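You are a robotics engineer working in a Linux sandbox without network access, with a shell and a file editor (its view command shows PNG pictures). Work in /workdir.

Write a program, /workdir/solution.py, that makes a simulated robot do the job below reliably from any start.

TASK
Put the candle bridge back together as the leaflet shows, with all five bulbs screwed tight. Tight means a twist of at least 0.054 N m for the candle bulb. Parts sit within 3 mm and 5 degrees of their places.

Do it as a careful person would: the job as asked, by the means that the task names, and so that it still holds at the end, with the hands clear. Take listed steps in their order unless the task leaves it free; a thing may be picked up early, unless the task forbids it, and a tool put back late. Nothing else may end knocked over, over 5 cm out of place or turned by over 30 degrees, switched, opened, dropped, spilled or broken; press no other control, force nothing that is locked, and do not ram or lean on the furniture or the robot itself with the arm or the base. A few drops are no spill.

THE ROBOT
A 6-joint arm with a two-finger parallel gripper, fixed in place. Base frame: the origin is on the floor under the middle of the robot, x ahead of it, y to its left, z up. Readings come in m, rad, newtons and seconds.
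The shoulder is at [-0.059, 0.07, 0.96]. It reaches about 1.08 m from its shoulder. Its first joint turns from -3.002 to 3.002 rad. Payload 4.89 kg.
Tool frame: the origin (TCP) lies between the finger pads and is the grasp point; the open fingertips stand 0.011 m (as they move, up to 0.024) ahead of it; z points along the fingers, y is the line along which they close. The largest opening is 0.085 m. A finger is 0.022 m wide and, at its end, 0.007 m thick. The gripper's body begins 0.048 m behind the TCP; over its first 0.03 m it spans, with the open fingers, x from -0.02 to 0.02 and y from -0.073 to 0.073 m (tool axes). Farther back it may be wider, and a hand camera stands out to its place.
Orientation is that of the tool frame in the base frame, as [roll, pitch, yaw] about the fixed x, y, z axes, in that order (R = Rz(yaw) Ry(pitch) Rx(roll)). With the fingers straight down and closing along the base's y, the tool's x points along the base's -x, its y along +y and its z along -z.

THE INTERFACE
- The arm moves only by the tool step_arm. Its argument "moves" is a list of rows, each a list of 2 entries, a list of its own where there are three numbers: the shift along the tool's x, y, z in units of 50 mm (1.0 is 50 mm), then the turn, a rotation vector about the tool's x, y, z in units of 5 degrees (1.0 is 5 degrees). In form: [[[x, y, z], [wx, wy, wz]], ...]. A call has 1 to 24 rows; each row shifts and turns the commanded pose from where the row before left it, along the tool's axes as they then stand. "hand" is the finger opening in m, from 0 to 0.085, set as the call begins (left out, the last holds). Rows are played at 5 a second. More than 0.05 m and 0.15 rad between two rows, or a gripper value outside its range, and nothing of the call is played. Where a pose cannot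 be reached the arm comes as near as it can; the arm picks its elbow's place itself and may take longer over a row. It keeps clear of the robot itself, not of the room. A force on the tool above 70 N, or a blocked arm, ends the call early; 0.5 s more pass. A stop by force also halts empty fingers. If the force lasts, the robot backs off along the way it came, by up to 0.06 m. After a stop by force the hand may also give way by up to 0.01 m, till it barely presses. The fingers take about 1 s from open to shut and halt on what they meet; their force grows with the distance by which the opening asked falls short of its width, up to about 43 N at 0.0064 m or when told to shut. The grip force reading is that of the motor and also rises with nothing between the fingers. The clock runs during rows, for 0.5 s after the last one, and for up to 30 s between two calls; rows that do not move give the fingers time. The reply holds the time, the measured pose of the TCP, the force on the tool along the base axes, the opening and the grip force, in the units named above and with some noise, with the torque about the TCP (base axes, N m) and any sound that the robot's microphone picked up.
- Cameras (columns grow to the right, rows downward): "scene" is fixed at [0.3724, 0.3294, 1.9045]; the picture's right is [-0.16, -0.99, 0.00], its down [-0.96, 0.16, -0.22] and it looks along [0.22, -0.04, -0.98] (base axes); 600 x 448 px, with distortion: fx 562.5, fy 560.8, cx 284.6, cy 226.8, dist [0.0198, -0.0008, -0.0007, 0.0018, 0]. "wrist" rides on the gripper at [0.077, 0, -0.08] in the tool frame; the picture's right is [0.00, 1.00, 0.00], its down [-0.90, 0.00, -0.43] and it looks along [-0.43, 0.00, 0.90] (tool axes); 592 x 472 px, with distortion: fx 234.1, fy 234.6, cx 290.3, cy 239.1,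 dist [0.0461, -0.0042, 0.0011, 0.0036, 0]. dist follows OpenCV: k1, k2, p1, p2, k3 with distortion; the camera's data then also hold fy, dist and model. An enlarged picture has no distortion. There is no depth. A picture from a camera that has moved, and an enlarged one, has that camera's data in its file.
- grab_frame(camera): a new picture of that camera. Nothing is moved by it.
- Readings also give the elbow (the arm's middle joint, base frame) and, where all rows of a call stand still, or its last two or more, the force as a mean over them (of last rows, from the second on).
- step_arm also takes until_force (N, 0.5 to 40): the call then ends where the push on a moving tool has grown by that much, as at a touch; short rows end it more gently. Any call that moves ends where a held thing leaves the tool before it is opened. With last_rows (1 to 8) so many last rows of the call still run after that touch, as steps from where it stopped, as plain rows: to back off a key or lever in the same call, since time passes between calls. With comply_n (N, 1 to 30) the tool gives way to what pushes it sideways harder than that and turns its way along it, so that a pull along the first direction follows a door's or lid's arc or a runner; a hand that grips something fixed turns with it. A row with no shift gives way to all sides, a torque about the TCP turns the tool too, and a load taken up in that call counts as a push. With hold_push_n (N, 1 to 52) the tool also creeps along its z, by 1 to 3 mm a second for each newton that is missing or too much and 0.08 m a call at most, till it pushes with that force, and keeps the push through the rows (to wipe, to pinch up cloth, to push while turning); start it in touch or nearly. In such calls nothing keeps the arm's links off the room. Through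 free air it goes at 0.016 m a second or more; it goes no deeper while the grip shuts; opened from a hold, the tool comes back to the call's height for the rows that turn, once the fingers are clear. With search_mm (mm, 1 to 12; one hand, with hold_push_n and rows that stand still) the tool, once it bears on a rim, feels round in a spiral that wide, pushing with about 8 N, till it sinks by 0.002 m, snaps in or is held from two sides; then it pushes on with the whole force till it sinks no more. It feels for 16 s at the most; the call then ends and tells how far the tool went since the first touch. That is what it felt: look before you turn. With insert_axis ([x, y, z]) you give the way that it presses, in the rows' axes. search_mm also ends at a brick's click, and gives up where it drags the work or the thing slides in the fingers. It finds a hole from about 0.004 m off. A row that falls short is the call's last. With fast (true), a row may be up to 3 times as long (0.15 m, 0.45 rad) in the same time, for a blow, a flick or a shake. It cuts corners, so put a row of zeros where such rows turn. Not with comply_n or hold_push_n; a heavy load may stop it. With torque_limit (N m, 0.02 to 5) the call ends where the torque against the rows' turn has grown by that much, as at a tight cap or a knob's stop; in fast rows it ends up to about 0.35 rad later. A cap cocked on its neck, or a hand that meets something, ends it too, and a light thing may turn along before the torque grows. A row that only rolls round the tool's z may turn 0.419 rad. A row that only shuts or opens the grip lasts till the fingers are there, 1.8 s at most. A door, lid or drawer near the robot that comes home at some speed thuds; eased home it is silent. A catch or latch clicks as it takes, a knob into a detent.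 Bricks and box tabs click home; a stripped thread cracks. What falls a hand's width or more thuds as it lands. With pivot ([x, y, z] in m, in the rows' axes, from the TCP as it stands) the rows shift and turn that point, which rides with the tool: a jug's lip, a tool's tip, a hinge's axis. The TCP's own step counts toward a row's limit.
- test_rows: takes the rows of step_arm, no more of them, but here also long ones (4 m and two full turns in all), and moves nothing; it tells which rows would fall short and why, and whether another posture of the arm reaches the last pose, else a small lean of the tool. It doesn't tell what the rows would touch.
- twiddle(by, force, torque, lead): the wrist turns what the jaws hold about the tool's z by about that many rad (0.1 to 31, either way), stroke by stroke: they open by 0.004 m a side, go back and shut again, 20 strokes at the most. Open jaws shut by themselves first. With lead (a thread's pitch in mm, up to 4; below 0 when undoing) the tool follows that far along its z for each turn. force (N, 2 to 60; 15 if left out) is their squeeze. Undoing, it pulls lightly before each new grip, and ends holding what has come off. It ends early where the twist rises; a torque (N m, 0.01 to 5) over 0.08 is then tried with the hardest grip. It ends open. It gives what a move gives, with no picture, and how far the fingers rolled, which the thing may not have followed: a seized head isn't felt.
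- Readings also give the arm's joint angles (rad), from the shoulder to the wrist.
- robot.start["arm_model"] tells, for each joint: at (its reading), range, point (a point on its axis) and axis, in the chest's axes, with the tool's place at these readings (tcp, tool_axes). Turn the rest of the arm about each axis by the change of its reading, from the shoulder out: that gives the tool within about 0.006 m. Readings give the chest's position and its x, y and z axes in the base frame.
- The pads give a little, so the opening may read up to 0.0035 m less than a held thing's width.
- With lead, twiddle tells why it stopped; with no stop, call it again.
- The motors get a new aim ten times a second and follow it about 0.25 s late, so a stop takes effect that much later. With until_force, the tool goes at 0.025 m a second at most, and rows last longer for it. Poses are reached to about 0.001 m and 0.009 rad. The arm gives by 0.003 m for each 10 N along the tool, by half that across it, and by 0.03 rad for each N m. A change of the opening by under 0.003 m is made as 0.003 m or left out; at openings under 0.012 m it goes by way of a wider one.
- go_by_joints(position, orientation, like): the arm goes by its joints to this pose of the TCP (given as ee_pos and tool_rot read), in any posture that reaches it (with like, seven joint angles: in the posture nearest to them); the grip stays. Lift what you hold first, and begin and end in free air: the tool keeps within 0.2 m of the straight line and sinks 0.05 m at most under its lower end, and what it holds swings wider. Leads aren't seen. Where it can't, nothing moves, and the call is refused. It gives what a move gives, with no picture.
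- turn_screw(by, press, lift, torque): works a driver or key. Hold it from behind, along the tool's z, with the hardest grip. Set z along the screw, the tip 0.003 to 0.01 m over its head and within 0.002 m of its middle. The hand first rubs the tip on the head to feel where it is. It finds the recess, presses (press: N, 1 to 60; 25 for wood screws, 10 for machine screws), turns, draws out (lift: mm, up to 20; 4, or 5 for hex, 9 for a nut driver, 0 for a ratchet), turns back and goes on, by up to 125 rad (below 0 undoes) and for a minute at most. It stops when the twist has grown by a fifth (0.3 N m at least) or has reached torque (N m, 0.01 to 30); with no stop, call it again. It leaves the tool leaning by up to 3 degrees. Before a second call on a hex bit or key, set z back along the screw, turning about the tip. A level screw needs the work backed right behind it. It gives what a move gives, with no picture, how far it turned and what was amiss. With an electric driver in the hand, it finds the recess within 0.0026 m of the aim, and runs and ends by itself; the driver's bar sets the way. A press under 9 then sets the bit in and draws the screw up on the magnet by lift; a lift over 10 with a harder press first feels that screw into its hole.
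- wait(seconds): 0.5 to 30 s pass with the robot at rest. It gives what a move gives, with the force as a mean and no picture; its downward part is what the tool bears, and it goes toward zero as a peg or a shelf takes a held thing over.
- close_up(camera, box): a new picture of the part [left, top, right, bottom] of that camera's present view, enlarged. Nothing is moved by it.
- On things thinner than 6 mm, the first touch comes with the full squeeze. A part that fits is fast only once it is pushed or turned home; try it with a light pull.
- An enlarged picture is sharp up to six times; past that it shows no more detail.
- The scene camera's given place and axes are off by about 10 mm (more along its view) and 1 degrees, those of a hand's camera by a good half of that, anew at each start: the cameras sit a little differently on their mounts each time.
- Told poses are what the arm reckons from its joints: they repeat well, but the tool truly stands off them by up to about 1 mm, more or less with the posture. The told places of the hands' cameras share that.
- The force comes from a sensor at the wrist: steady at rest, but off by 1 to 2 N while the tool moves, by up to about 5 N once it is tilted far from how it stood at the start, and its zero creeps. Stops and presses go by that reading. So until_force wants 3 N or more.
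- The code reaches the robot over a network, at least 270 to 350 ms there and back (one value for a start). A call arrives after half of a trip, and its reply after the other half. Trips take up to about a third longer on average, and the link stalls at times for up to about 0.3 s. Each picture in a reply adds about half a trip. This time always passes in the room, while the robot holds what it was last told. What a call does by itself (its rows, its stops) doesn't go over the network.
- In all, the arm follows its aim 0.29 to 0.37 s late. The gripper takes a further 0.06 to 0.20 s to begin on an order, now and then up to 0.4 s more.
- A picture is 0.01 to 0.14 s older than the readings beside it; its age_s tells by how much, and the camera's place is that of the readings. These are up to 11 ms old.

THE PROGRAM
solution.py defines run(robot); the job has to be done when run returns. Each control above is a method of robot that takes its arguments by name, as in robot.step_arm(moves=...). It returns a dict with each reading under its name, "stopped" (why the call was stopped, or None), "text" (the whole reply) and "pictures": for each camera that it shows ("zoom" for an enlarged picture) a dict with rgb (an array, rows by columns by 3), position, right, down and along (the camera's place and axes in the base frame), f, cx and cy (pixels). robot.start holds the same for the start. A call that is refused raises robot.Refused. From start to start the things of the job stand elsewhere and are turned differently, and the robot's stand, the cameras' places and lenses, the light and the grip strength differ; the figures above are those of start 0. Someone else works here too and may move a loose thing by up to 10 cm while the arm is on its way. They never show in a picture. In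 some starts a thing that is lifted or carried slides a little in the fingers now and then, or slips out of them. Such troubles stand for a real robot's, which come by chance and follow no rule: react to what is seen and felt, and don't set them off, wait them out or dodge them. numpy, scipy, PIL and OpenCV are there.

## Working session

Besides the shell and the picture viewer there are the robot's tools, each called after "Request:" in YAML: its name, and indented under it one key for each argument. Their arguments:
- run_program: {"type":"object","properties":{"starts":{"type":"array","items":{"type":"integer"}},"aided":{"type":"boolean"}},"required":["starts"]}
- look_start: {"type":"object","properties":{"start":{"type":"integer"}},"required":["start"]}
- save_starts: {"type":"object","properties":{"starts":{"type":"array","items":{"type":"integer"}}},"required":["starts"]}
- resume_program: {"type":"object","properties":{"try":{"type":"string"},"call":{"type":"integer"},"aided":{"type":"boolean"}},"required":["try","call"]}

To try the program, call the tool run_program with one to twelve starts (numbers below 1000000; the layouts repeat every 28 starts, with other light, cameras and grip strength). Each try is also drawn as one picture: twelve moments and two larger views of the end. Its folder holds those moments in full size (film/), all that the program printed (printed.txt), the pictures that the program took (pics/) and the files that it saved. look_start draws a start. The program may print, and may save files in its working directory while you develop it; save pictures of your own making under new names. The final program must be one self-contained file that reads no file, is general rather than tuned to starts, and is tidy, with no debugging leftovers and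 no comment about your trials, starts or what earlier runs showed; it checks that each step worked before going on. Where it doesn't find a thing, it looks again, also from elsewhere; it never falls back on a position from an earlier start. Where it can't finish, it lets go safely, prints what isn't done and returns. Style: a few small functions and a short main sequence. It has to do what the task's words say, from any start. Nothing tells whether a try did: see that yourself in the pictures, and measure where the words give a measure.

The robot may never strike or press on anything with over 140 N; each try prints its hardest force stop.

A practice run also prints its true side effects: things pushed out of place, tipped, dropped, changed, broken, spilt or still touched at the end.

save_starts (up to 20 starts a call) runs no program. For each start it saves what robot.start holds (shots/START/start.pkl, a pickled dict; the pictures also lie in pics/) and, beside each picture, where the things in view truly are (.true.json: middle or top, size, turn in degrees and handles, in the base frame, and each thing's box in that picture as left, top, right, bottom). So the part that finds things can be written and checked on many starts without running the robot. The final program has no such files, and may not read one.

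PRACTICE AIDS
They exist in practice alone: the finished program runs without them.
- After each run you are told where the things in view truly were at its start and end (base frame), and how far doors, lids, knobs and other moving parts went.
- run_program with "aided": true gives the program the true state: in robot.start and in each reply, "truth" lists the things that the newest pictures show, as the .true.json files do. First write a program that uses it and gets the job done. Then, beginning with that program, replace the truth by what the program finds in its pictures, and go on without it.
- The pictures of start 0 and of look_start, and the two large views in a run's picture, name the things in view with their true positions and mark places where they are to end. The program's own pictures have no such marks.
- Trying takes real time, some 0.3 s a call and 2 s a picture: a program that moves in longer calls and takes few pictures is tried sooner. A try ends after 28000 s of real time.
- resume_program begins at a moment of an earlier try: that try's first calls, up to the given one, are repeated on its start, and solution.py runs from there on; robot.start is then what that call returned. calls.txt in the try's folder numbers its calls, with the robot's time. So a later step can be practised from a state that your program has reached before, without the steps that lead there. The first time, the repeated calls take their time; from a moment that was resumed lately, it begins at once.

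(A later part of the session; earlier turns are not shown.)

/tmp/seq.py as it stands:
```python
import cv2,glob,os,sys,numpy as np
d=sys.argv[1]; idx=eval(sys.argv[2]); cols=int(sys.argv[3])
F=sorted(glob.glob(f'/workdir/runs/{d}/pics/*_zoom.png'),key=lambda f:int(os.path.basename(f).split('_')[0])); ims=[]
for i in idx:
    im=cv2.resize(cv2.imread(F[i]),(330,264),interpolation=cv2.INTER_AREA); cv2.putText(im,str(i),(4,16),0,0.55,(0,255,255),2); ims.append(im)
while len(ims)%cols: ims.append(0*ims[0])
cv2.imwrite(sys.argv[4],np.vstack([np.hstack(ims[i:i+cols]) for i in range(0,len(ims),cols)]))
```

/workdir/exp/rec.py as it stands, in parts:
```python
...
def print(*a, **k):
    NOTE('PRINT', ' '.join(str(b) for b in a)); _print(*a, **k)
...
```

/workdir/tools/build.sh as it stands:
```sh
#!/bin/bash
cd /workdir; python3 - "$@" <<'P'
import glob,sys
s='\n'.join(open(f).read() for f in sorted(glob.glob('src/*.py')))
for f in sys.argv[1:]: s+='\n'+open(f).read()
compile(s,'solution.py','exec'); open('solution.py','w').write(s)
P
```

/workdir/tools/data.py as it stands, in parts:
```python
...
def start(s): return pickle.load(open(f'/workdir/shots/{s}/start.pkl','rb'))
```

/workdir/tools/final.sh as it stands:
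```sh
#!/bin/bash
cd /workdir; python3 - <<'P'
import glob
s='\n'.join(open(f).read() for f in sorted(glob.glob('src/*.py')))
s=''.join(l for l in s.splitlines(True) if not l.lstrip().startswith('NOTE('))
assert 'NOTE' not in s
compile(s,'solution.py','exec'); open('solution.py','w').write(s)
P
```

View /tmp/b.png

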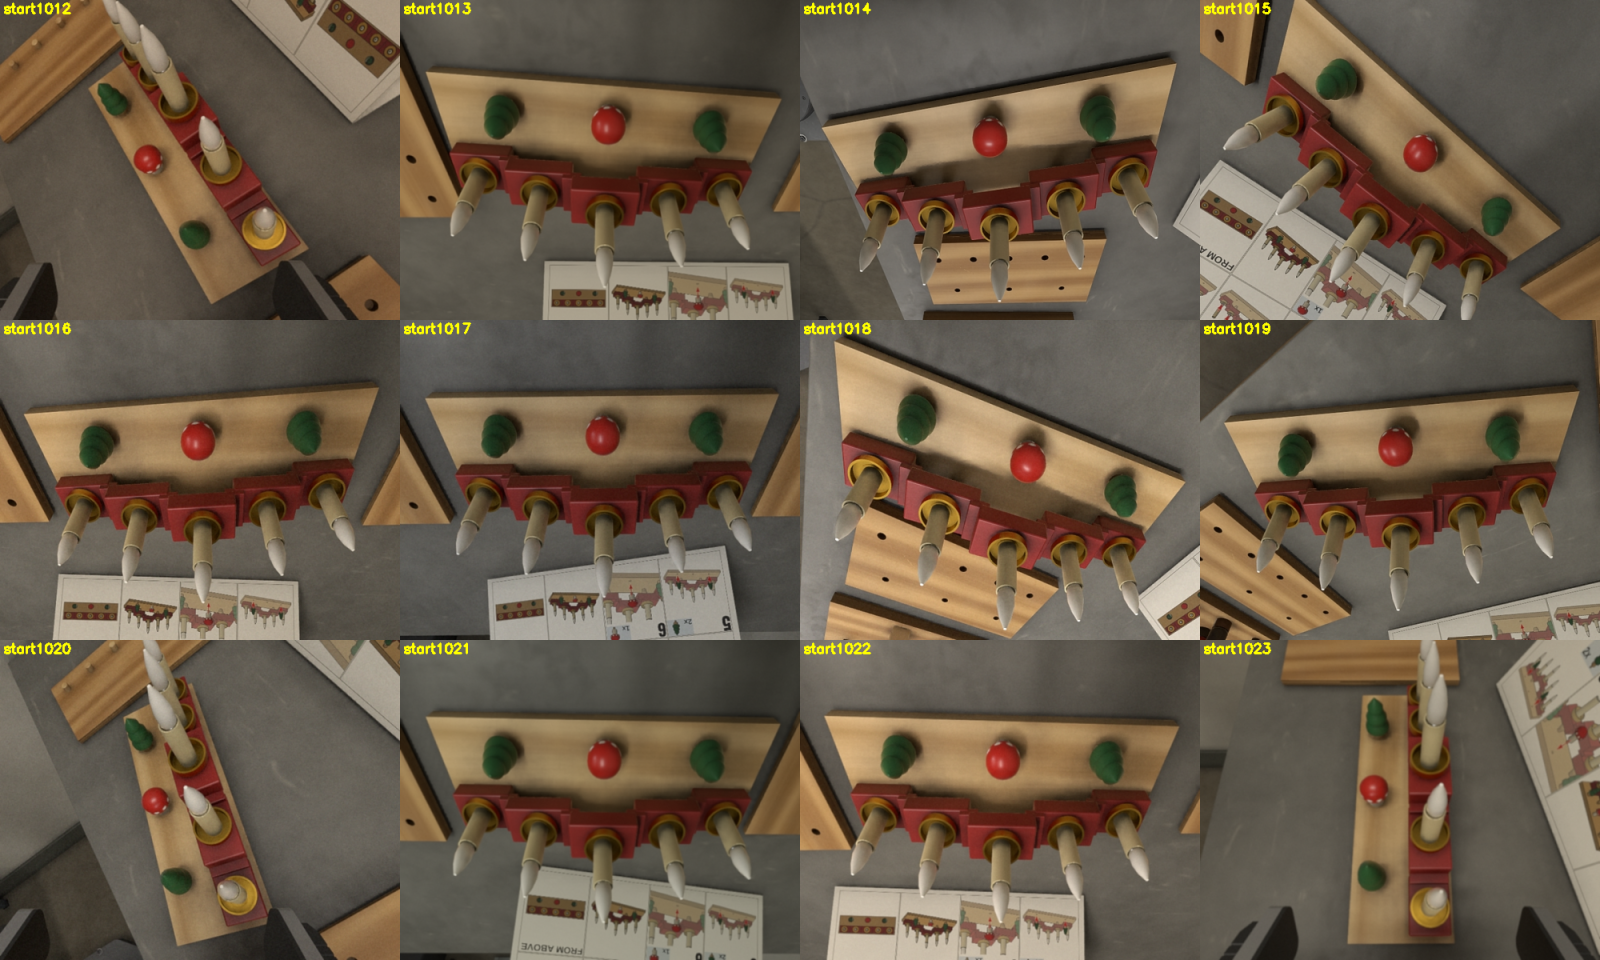

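```bash
cd /workdir && python3 /tmp/seq.py 052_start1017 "[87,88,89,90,91,92,93,104,105,106,107,108]" 6 /tmp/c1.png; python3 /tmp/seq.py 052_start1015 "[21,22,23,35,36,37]" 6 /tmp/c2.png; python3 /tmp/seq.py 052_start1013 "[21,22,23,24,25,26]" 6 /tmp/c3.png; for s in 1012 1020 1023; do python3 /tmp/seq.py 052_start$s "[-3,-1]" 2 /tmp/d$s.png; done; python3 -c "
import cv2,numpy as np; r=cv2.imread; cv2.imwrite('/tmp/c.png',np.vstack([r('/tmp/c1.png'),r('/tmp/c2.png'),r('/tmp/c3.png'),np.hstack([r(f'/tmp/d{s}.png') for s in (1012,1020,1023)])]))"
```

```text
(no output)
```

View /tmp/c.png

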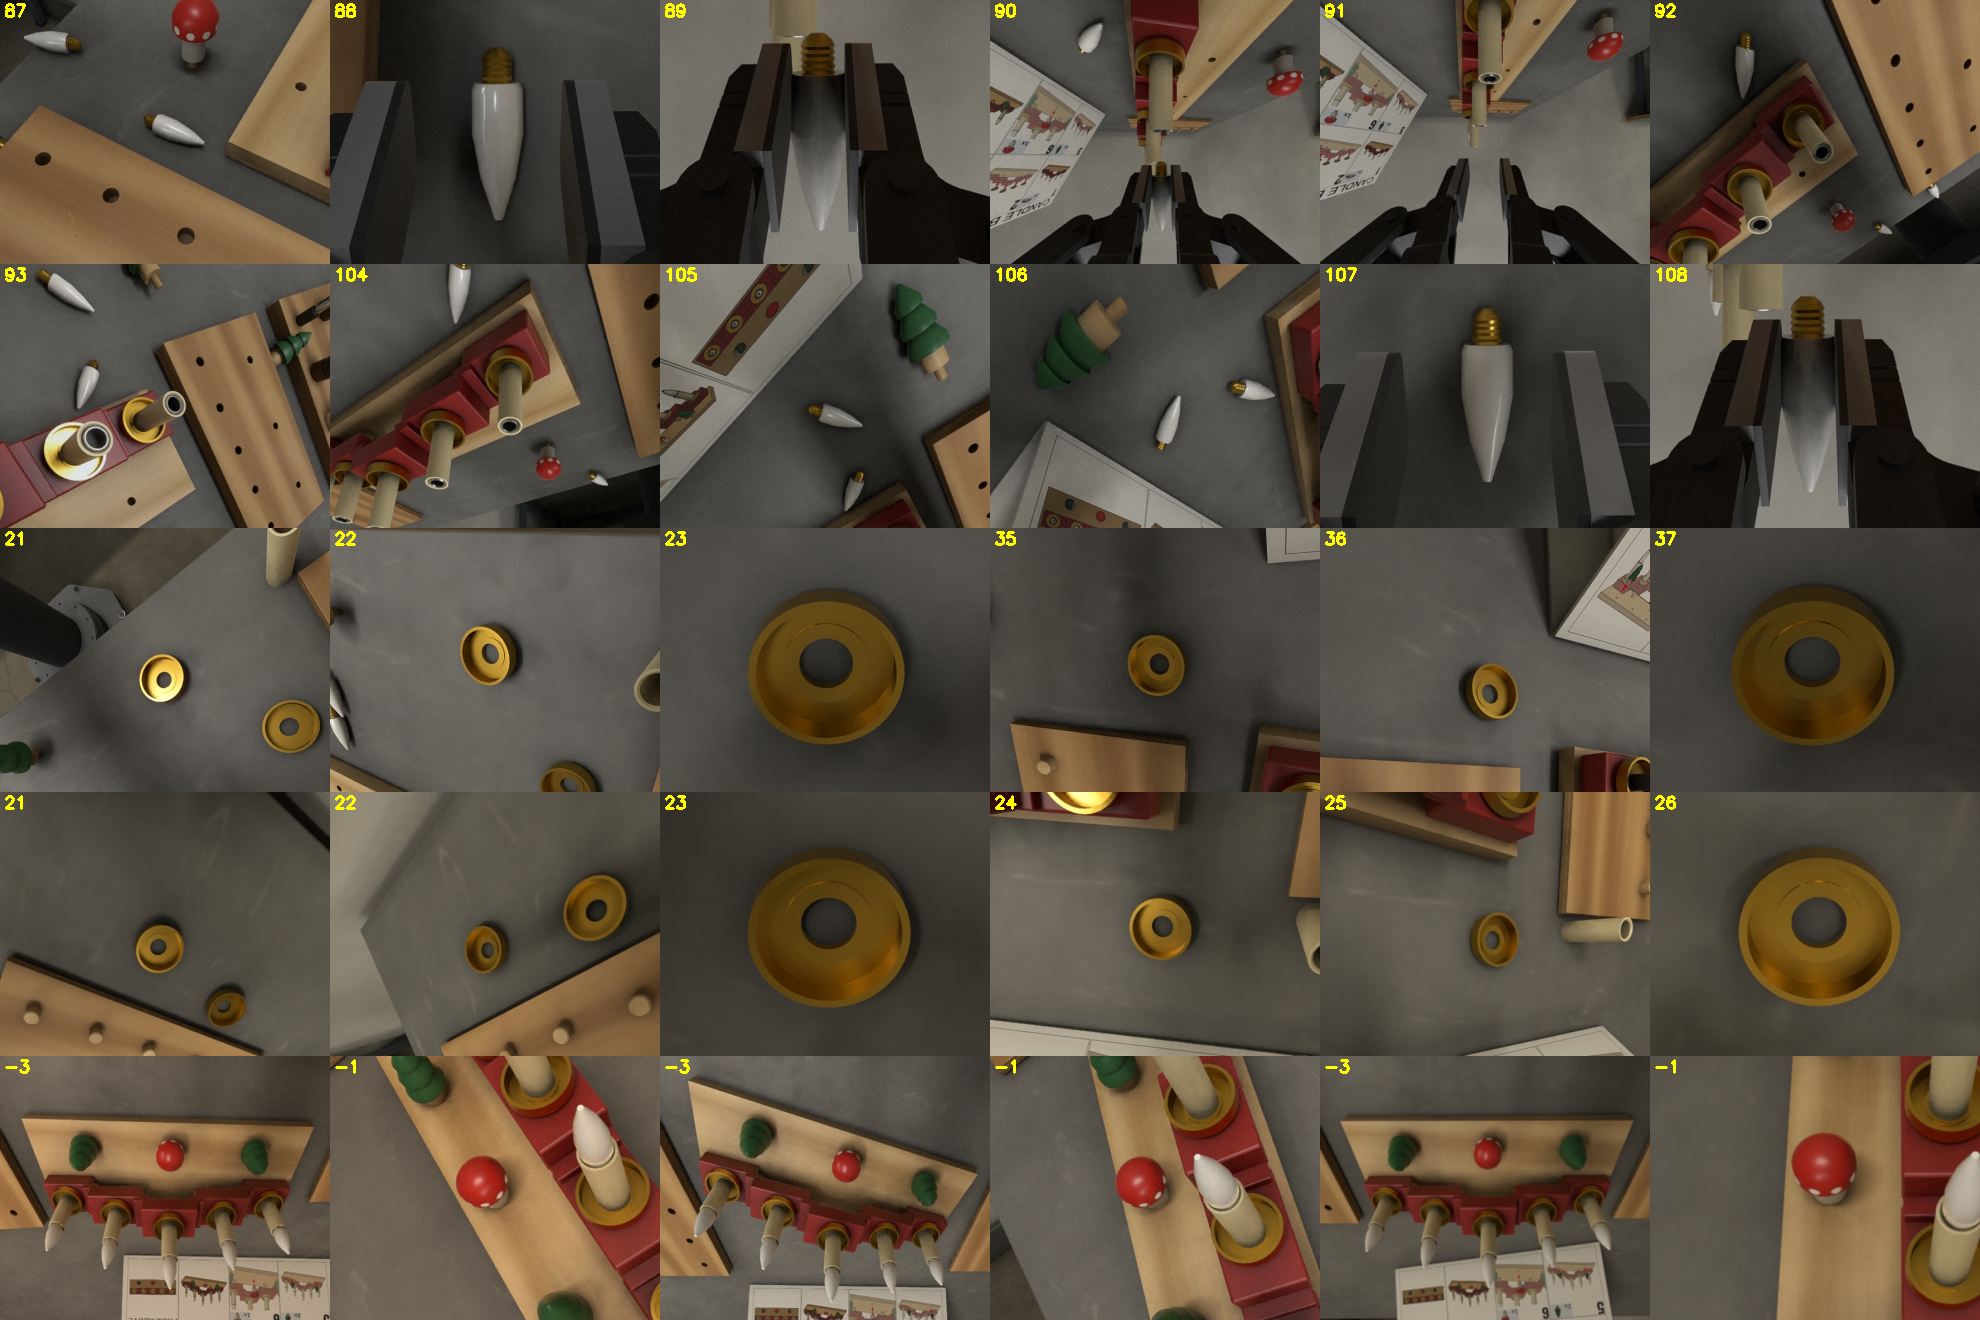

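```bash
cd /workdir && tools/build.sh exp/rec.py && grep -h "^v[0-9]* c[0-9]* \(insert\|felt\|feel\) " runs/049_*/notes.txt | awk '{print $3}' | sort | uniq -c
```

```text
     17 feel
     17 felt
    217 insert
```

Request:
run_program:
  starts: [1017]

```text
start 1017: the program ran to its end; ended at 1687 s after 446 calls; force stops 0; side effects: none; picture: runs/053_start1017/film.png
truly, at the start (base frame, m): candle bridge middle [0.605, 0.28, 0.821], turned -90.0 degrees; drip ring middle [0.388, 0.523, 0.746], turned 93.0 degrees; candle sleeve middle [0.571, 0.697, 0.77], turned 32.0 degrees; drip ring middle [0.77, 0.606, 0.746], turned -170.0 degrees; candle sleeve middle [0.583, 0.599, 0.782], turned 126.0 degrees; drip ring middle [0.707, 0.329, 0.746], turned 145.0 degrees; candle sleeve middle [0.729, 0.472, 0.77], turned -57.0 degrees; drip ring middle [0.635, 0.584, 0.758], turned 115.0 degrees; candle sleeve middle [0.382, 0.451, 0.77], turned -26.0 degrees; drip ring middle [0.467, 0.281, 0.746], turned -72.0 degrees; candle sleeve middle [0.504, 0.458, 0.749], turned 4.0 degrees; fir tree middle [0.783, 0.042, 0.755], turned -91.0 degrees; toadstool middle [0.483, 0.172, 0.768], turned -103.0 degrees; fir tree middle [0.637, -0.117, 0.764], turned 40.0 degrees; candle bulb middle [0.702, 0.18, 0.748], turned -129.0 degrees; candle bulb middle [0.488, 0.239, 0.748], turned -94.0 degrees
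truly, at the end (base frame, m): candle bridge middle [0.605, 0.28, 0.821], turned -90.0 degrees; drip ring middle [0.635, 0.21, 0.818], turned 5.0 degrees; candle sleeve middle [0.636, 0.349, 0.846], turned 35.0 degrees; drip ring middle [0.636, 0.42, 0.791], turned -160.0 degrees; candle sleeve middle [0.634, 0.21, 0.846], turned 132.0 degrees; drip ring middle [0.635, 0.14, 0.791], turned 73.0 degrees; candle sleeve middle [0.635, 0.14, 0.819], turned -58.0 degrees; drip ring middle [0.635, 0.279, 0.845], turned 112.0 degrees; candle sleeve middle [0.636, 0.419, 0.819], turned -28.0 degrees; drip ring middle [0.635, 0.349, 0.818], turned -83.0 degrees; candle sleeve middle [0.635, 0.279, 0.873], turned 21.0 degrees; fir tree middle [0.572, 0.175, 0.785], turned -116.0 degrees; toadstool middle [0.573, 0.279, 0.776], turned 143.0 degrees; fir tree middle [0.574, 0.385, 0.785], turned 119.0 degrees; candle bulb middle [0.635, 0.209, 0.891], turned -44.0 degrees; candle bulb middle [0.636, 0.419, 0.864], turned 92.0 degrees
the candle bridge is together and its bulbs are tight
real 2030 cpu 64 calls 446
```

```bash
cd /workdir && awk '$4=="close_up"{n++} n>=89 && n<=92 {print $0, "pic", n-1}' runs/052_start1017/calls.txt; cat > solution.py <<'P'
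def run(robot):
    print(robot.start['text'])
    print([ (t.get('name'), t) for t in robot.start.get('truth', []) if 'bulb' in str(t.get('name'))])
    r = robot.close_up(camera='wrist', box=[230, 230, 350, 326])
    r = robot.grab_frame(camera='wrist')
    r = robot.grab_frame(camera='scene')
    print([t for t in r.get('truth', []) if 'bulb' in str(t.get('name')) or 'bridge' in str(t.get('name'))])
P
```

```text
247 790.1 s close_up pic 88
248 795.3 s step_arm pic 88
249 796.9 s step_arm pic 88
250 799.3 s step_arm pic 88
251 803.6 s step_arm pic 88
252 809.3 s step_arm pic 88
253 809.6 s close_up pic 89
254 810.1 s close_up pic 90
255 813.1 s step_arm pic 90
256 831.2 s step_arm pic 90
257 833.5 s step_arm pic 90
258 837.7 s step_arm pic 90
259 838.0 s close_up pic 91
260 842.2 s step_arm pic 91
```

Request:
resume_program:
  try: "052_start1017"
  call: 255
  aided: true

```text
start 1017: the program ran to its end; ended at 815 s after 3 calls; force stops 0; side effects: bridge bulb is still touched; picture: runs/054_start1017/film.png
truly, at the start (base frame, m): candle bridge middle [0.605, 0.28, 0.821], turned -90.0 degrees; drip ring middle [0.388, 0.523, 0.746], turned 93.0 degrees; candle sleeve middle [0.571, 0.697, 0.77], turned 32.0 degrees; drip ring middle [0.77, 0.606, 0.746], turned -170.0 degrees; candle sleeve middle [0.583, 0.599, 0.782], turned 126.0 degrees; drip ring middle [0.707, 0.329, 0.746], turned 145.0 degrees; candle sleeve middle [0.729, 0.472, 0.77], turned -57.0 degrees; drip ring middle [0.635, 0.584, 0.758], turned 115.0 degrees; candle sleeve middle [0.382, 0.451, 0.77], turned -26.0 degrees; drip ring middle [0.467, 0.281, 0.746], turned -72.0 degrees; candle sleeve middle [0.504, 0.458, 0.749], turned 4.0 degrees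; fir tree middle [0.783, 0.042, 0.755], turned -91.0 degrees; toadstool middle [0.483, 0.172, 0.768], turned -103.0 degrees; fir tree middle [0.637, -0.117, 0.764], turned 40.0 degrees; candle bulb middle [0.702, 0.18, 0.748], turned -129.0 degrees; candle bulb middle [0.488, 0.239, 0.748], turned -94.0 degrees
truly, at the end (base frame, m): candle bridge middle [0.605, 0.28, 0.821], turned -90.0 degrees; drip ring middle [0.635, 0.351, 0.818], turned 167.0 degrees; candle sleeve middle [0.635, 0.35, 0.846], turned 32.0 degrees; drip ring middle [0.635, 0.421, 0.791], turned -137.0 degrees; candle sleeve middle [0.635, 0.211, 0.846], turned 130.0 degrees; drip ring middle [0.636, 0.141, 0.791], turned 81.0 degrees; candle sleeve middle [0.635, 0.42, 0.819], turned -62.0 degrees; drip ring middle [0.635, 0.28, 0.845], turned 115.0 degrees; candle sleeve middle [0.636, 0.14, 0.819], turned -31.0 degrees; drip ring middle [0.635, 0.211, 0.818], turned -70.0 degrees; candle sleeve middle [0.635, 0.28, 0.873], turned 15.0 degrees; fir tree middle [0.783, 0.042, 0.755], turned -91.0 degrees; toadstool middle [0.483, 0.172, 0.768], turned -103.0 degrees; fir tree middle [0.637, -0.117, 0.764], turned 40.0 degrees; candle bulb middle [0.702, 0.18, 0.748], turned -129.0 degrees; candle bulb middle [0.635, 0.42, 0.864], turned 91.0 degrees
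t: 813.1
ee_pos: [0.6394, 0.1196, 0.8684]
tool_rot: [3.131, 1.063, -1.412]
ft_force: [-0.4, 0.7, -0.4]
ft_torque: [0.01, 0.01, 0.03]
gripper_width: 0.0152
grip_force: 36.1
joint angles: [-0.361, 0.595, 0.0, 1.695, 1.553, 0.717, -2.443]
elbow: [0.285, -0.078, 1.3121]
joints allow a turn about the tool's z of: [5.411, -0.524]
chest position: [0.0002, 0.0, 0.9599]
chest axes: [[1.0, 0.0, 0.0001], [0.0, 1.0, 0.0], [-0.0001, 0.0, 1.0]]
stopped in row 8: the force on the tool changed by as much as was asked; the commanded pose now lies on the row's line, as far along as the tool got
[('candle bulb', {'name': 'candle bulb', 'centre': [0.702, 0.18, 0.748], 'size': [0.015, 0.015, 0.05], 'yaw': -129.0, 'tilt': 90, 'foot_top_z': [0.74, 0.755]}), ('candle bulb', {'name': 'candle bulb', 'centre': [0.635, 0.42, 0.864], 'size': [0.015, 0.015, 0.05], 'yaw': 91.0, 'tilt': 0, 'foot_top_z': [0.839, 0.889]})]
[{'name': 'candle bridge', 'centre': [0.605, 0.28, 0.821], 'size': [0.35, 0.116, 0.163], 'yaw': -90.0, 'tilt': 0, 'foot_top_z': [0.74, 0.903]}, {'name': 'candle bulb', 'centre': [0.702, 0.18, 0.748], 'size': [0.015, 0.015, 0.05], 'yaw': -129.0, 'tilt': 90, 'foot_top_z': [0.74, 0.755]}, {'name': 'candle bulb', 'centre': [0.635, 0.42, 0.864], 'size': [0.015, 0.015, 0.05], 'yaw': 91.0, 'tilt': 0, 'foot_top_z': [0.839, 0.889]}]
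```

Request:
resume_program:
  try: "052_start1017"
  call: 256
  aided: true

```text
start 1017: the program ran to its end; ended at 833 s after 3 calls; force stops 0; side effects: bridge sleeve is still touched; bridge bulb is still touched; picture: runs/055_start1017/film.png
truly, at the start (base frame, m): candle bridge middle [0.605, 0.28, 0.821], turned -90.0 degrees; drip ring middle [0.388, 0.523, 0.746], turned 93.0 degrees; candle sleeve middle [0.571, 0.697, 0.77], turned 32.0 degrees; drip ring middle [0.77, 0.606, 0.746], turned -170.0 degrees; candle sleeve middle [0.583, 0.599, 0.782], turned 126.0 degrees; drip ring middle [0.707, 0.329, 0.746], turned 145.0 degrees; candle sleeve middle [0.729, 0.472, 0.77], turned -57.0 degrees; drip ring middle [0.635, 0.584, 0.758], turned 115.0 degrees; candle sleeve middle [0.382, 0.451, 0.77], turned -26.0 degrees; drip ring middle [0.467, 0.281, 0.746], turned -72.0 degrees; candle sleeve middle [0.504, 0.458, 0.749], turned 4.0 degrees; fir tree middle [0.783, 0.042, 0.755], turned -91.0 degrees; toadstool middle [0.483, 0.172, 0.768], turned -103.0 degrees; fir tree middle [0.637, -0.117, 0.764], turned 40.0 degrees; candle bulb middle [0.702, 0.18, 0.748], turned -129.0 degrees; candle bulb middle [0.488, 0.239, 0.748], turned -94.0 degrees
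truly, at the end (base frame, m): candle bridge middle [0.605, 0.281, 0.823], turned -90.0 degrees; drip ring middle [0.635, 0.351, 0.819], turned 167.0 degrees; candle sleeve middle [0.636, 0.351, 0.846], turned 31.0 degrees; drip ring middle [0.635, 0.421, 0.792], turned -137.0 degrees; candle sleeve middle [0.636, 0.212, 0.846], turned 130.0 degrees; drip ring middle [0.634, 0.141, 0.792], turned 80.0 degrees; candle sleeve middle [0.635, 0.421, 0.819], turned -62.0 degrees; drip ring middle [0.636, 0.281, 0.846], turned 115.0 degrees; candle sleeve middle [0.635, 0.141, 0.819], turned -35.0 degrees; drip ring middle [0.635, 0.212, 0.819], turned -70.0 degrees; candle sleeve middle [0.637, 0.281, 0.873], turned 14.0 degrees; fir tree middle [0.783, 0.042, 0.755], turned -91.0 degrees; toadstool middle [0.483, 0.172, 0.768], turned -103.0 degrees; fir tree middle [0.637, -0.117, 0.764], turned 40.0 degrees; candle bulb middle [0.702, 0.18, 0.748], turned -129.0 degrees; candle bulb middle [0.637, 0.421, 0.865], turned 91.0 degrees
t: 831.2
ee_pos: [0.6402, 0.1205, 0.8662]
tool_rot: [3.123, 1.077, -1.391]
ft_force: [-4.6, -9.1, 7.2]
mean force: [-0.65, 0.25, 4.98]
ft_torque: [0.04, 0.16, 0.2]
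gripper_width: 0.0152
grip_force: 36.1
joint angles: [-0.354, 0.618, 0.0, 1.663, 1.504, 0.728, -2.48]
elbow: [0.2931, -0.0792, 1.3062]
joints allow a turn about the tool's z of: [5.411, -0.524]
the tool went since the first touch: [0.0008, 0.0013, 0.0005]
chest position: [-0.0, -0.0003, 0.9599]
chest axes: [[1.0, 0.0, 0.0003], [0.0, 1.0, 0.0003], [-0.0003, -0.0003, 1.0]]
[('candle bulb', {'name': 'candle bulb', 'centre': [0.702, 0.18, 0.748], 'size': [0.015, 0.015, 0.05], 'yaw': -129.0, 'tilt': 90, 'foot_top_z': [0.74, 0.755]}), ('candle bulb', {'name': 'candle bulb', 'centre': [0.637, 0.421, 0.865], 'size': [0.015, 0.015, 0.05], 'yaw': 91.0, 'tilt': 2, 'foot_top_z': [0.839, 0.89]})]
[{'name': 'candle bridge', 'centre': [0.605, 0.281, 0.823], 'size': [0.35, 0.116, 0.163], 'yaw': -90.0, 'tilt': 2, 'foot_top_z': [0.74, 0.907]}, {'name': 'candle bulb', 'centre': [0.702, 0.18, 0.748], 'size': [0.015, 0.015, 0.05], 'yaw': -129.0, 'tilt': 90, 'foot_top_z': [0.74, 0.755]}, {'name': 'candle bulb', 'centre': [0.637, 0.421, 0.865], 'size': [0.015, 0.015, 0.05], 'yaw': 91.0, 'tilt': 2, 'foot_top_z': [0.839, 0.89]}]
```

```bash
cd /workdir && tools/final.sh && md5sum solution.py /tmp/final1.py && wc -l solution.py && ls src tools runs | tail -90
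```

```text
ed3b06caa68b681ddd7201174355c01c  solution.py
ed3b06caa68b681ddd7201174355c01c  /tmp/final1.py
2157 solution.py
039_start58
040_start58
041_start108
041_start58
041_start89
041_start97
042_start102
042_start107
042_start110
042_start111
042_start47
042_start88
042_start96
042_start98
049_start206
049_start218
049_start223
049_start224
049_start227
049_start260
049_start267
049_start277
049_start289
049_start292
049_start298
049_start47
050_start225
050_start226
050_start228
050_start229
050_start230
050_start231
050_start235
050_start237
050_start238
050_start240
050_start244
050_start247
051_start1000
051_start1001
051_start1002
051_start1003
051_start1004
051_start1005
051_start1006
051_start1007
051_start1008
051_start1009
051_start1010
051_start1011
052_start1012
052_start1013
052_start1014
052_start1015
052_start1016
052_start1017
052_start1018
052_start1019
052_start1020
052_start1021
052_start1022
052_start1023
053_start1017
054_start1017
055_start1017

src:
10_base.py
20_shapes.py
30_arm.py
40_view.py
50_fit.py
60_scene.py
65_parts.py
70_plan.py
75_grasp.py
80_job.py

tools:
build.sh
data.py
dims.py
final.sh
geo.py
last.sh
lib.py
mont.py
replay.py
resume.py
sum.sh
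```

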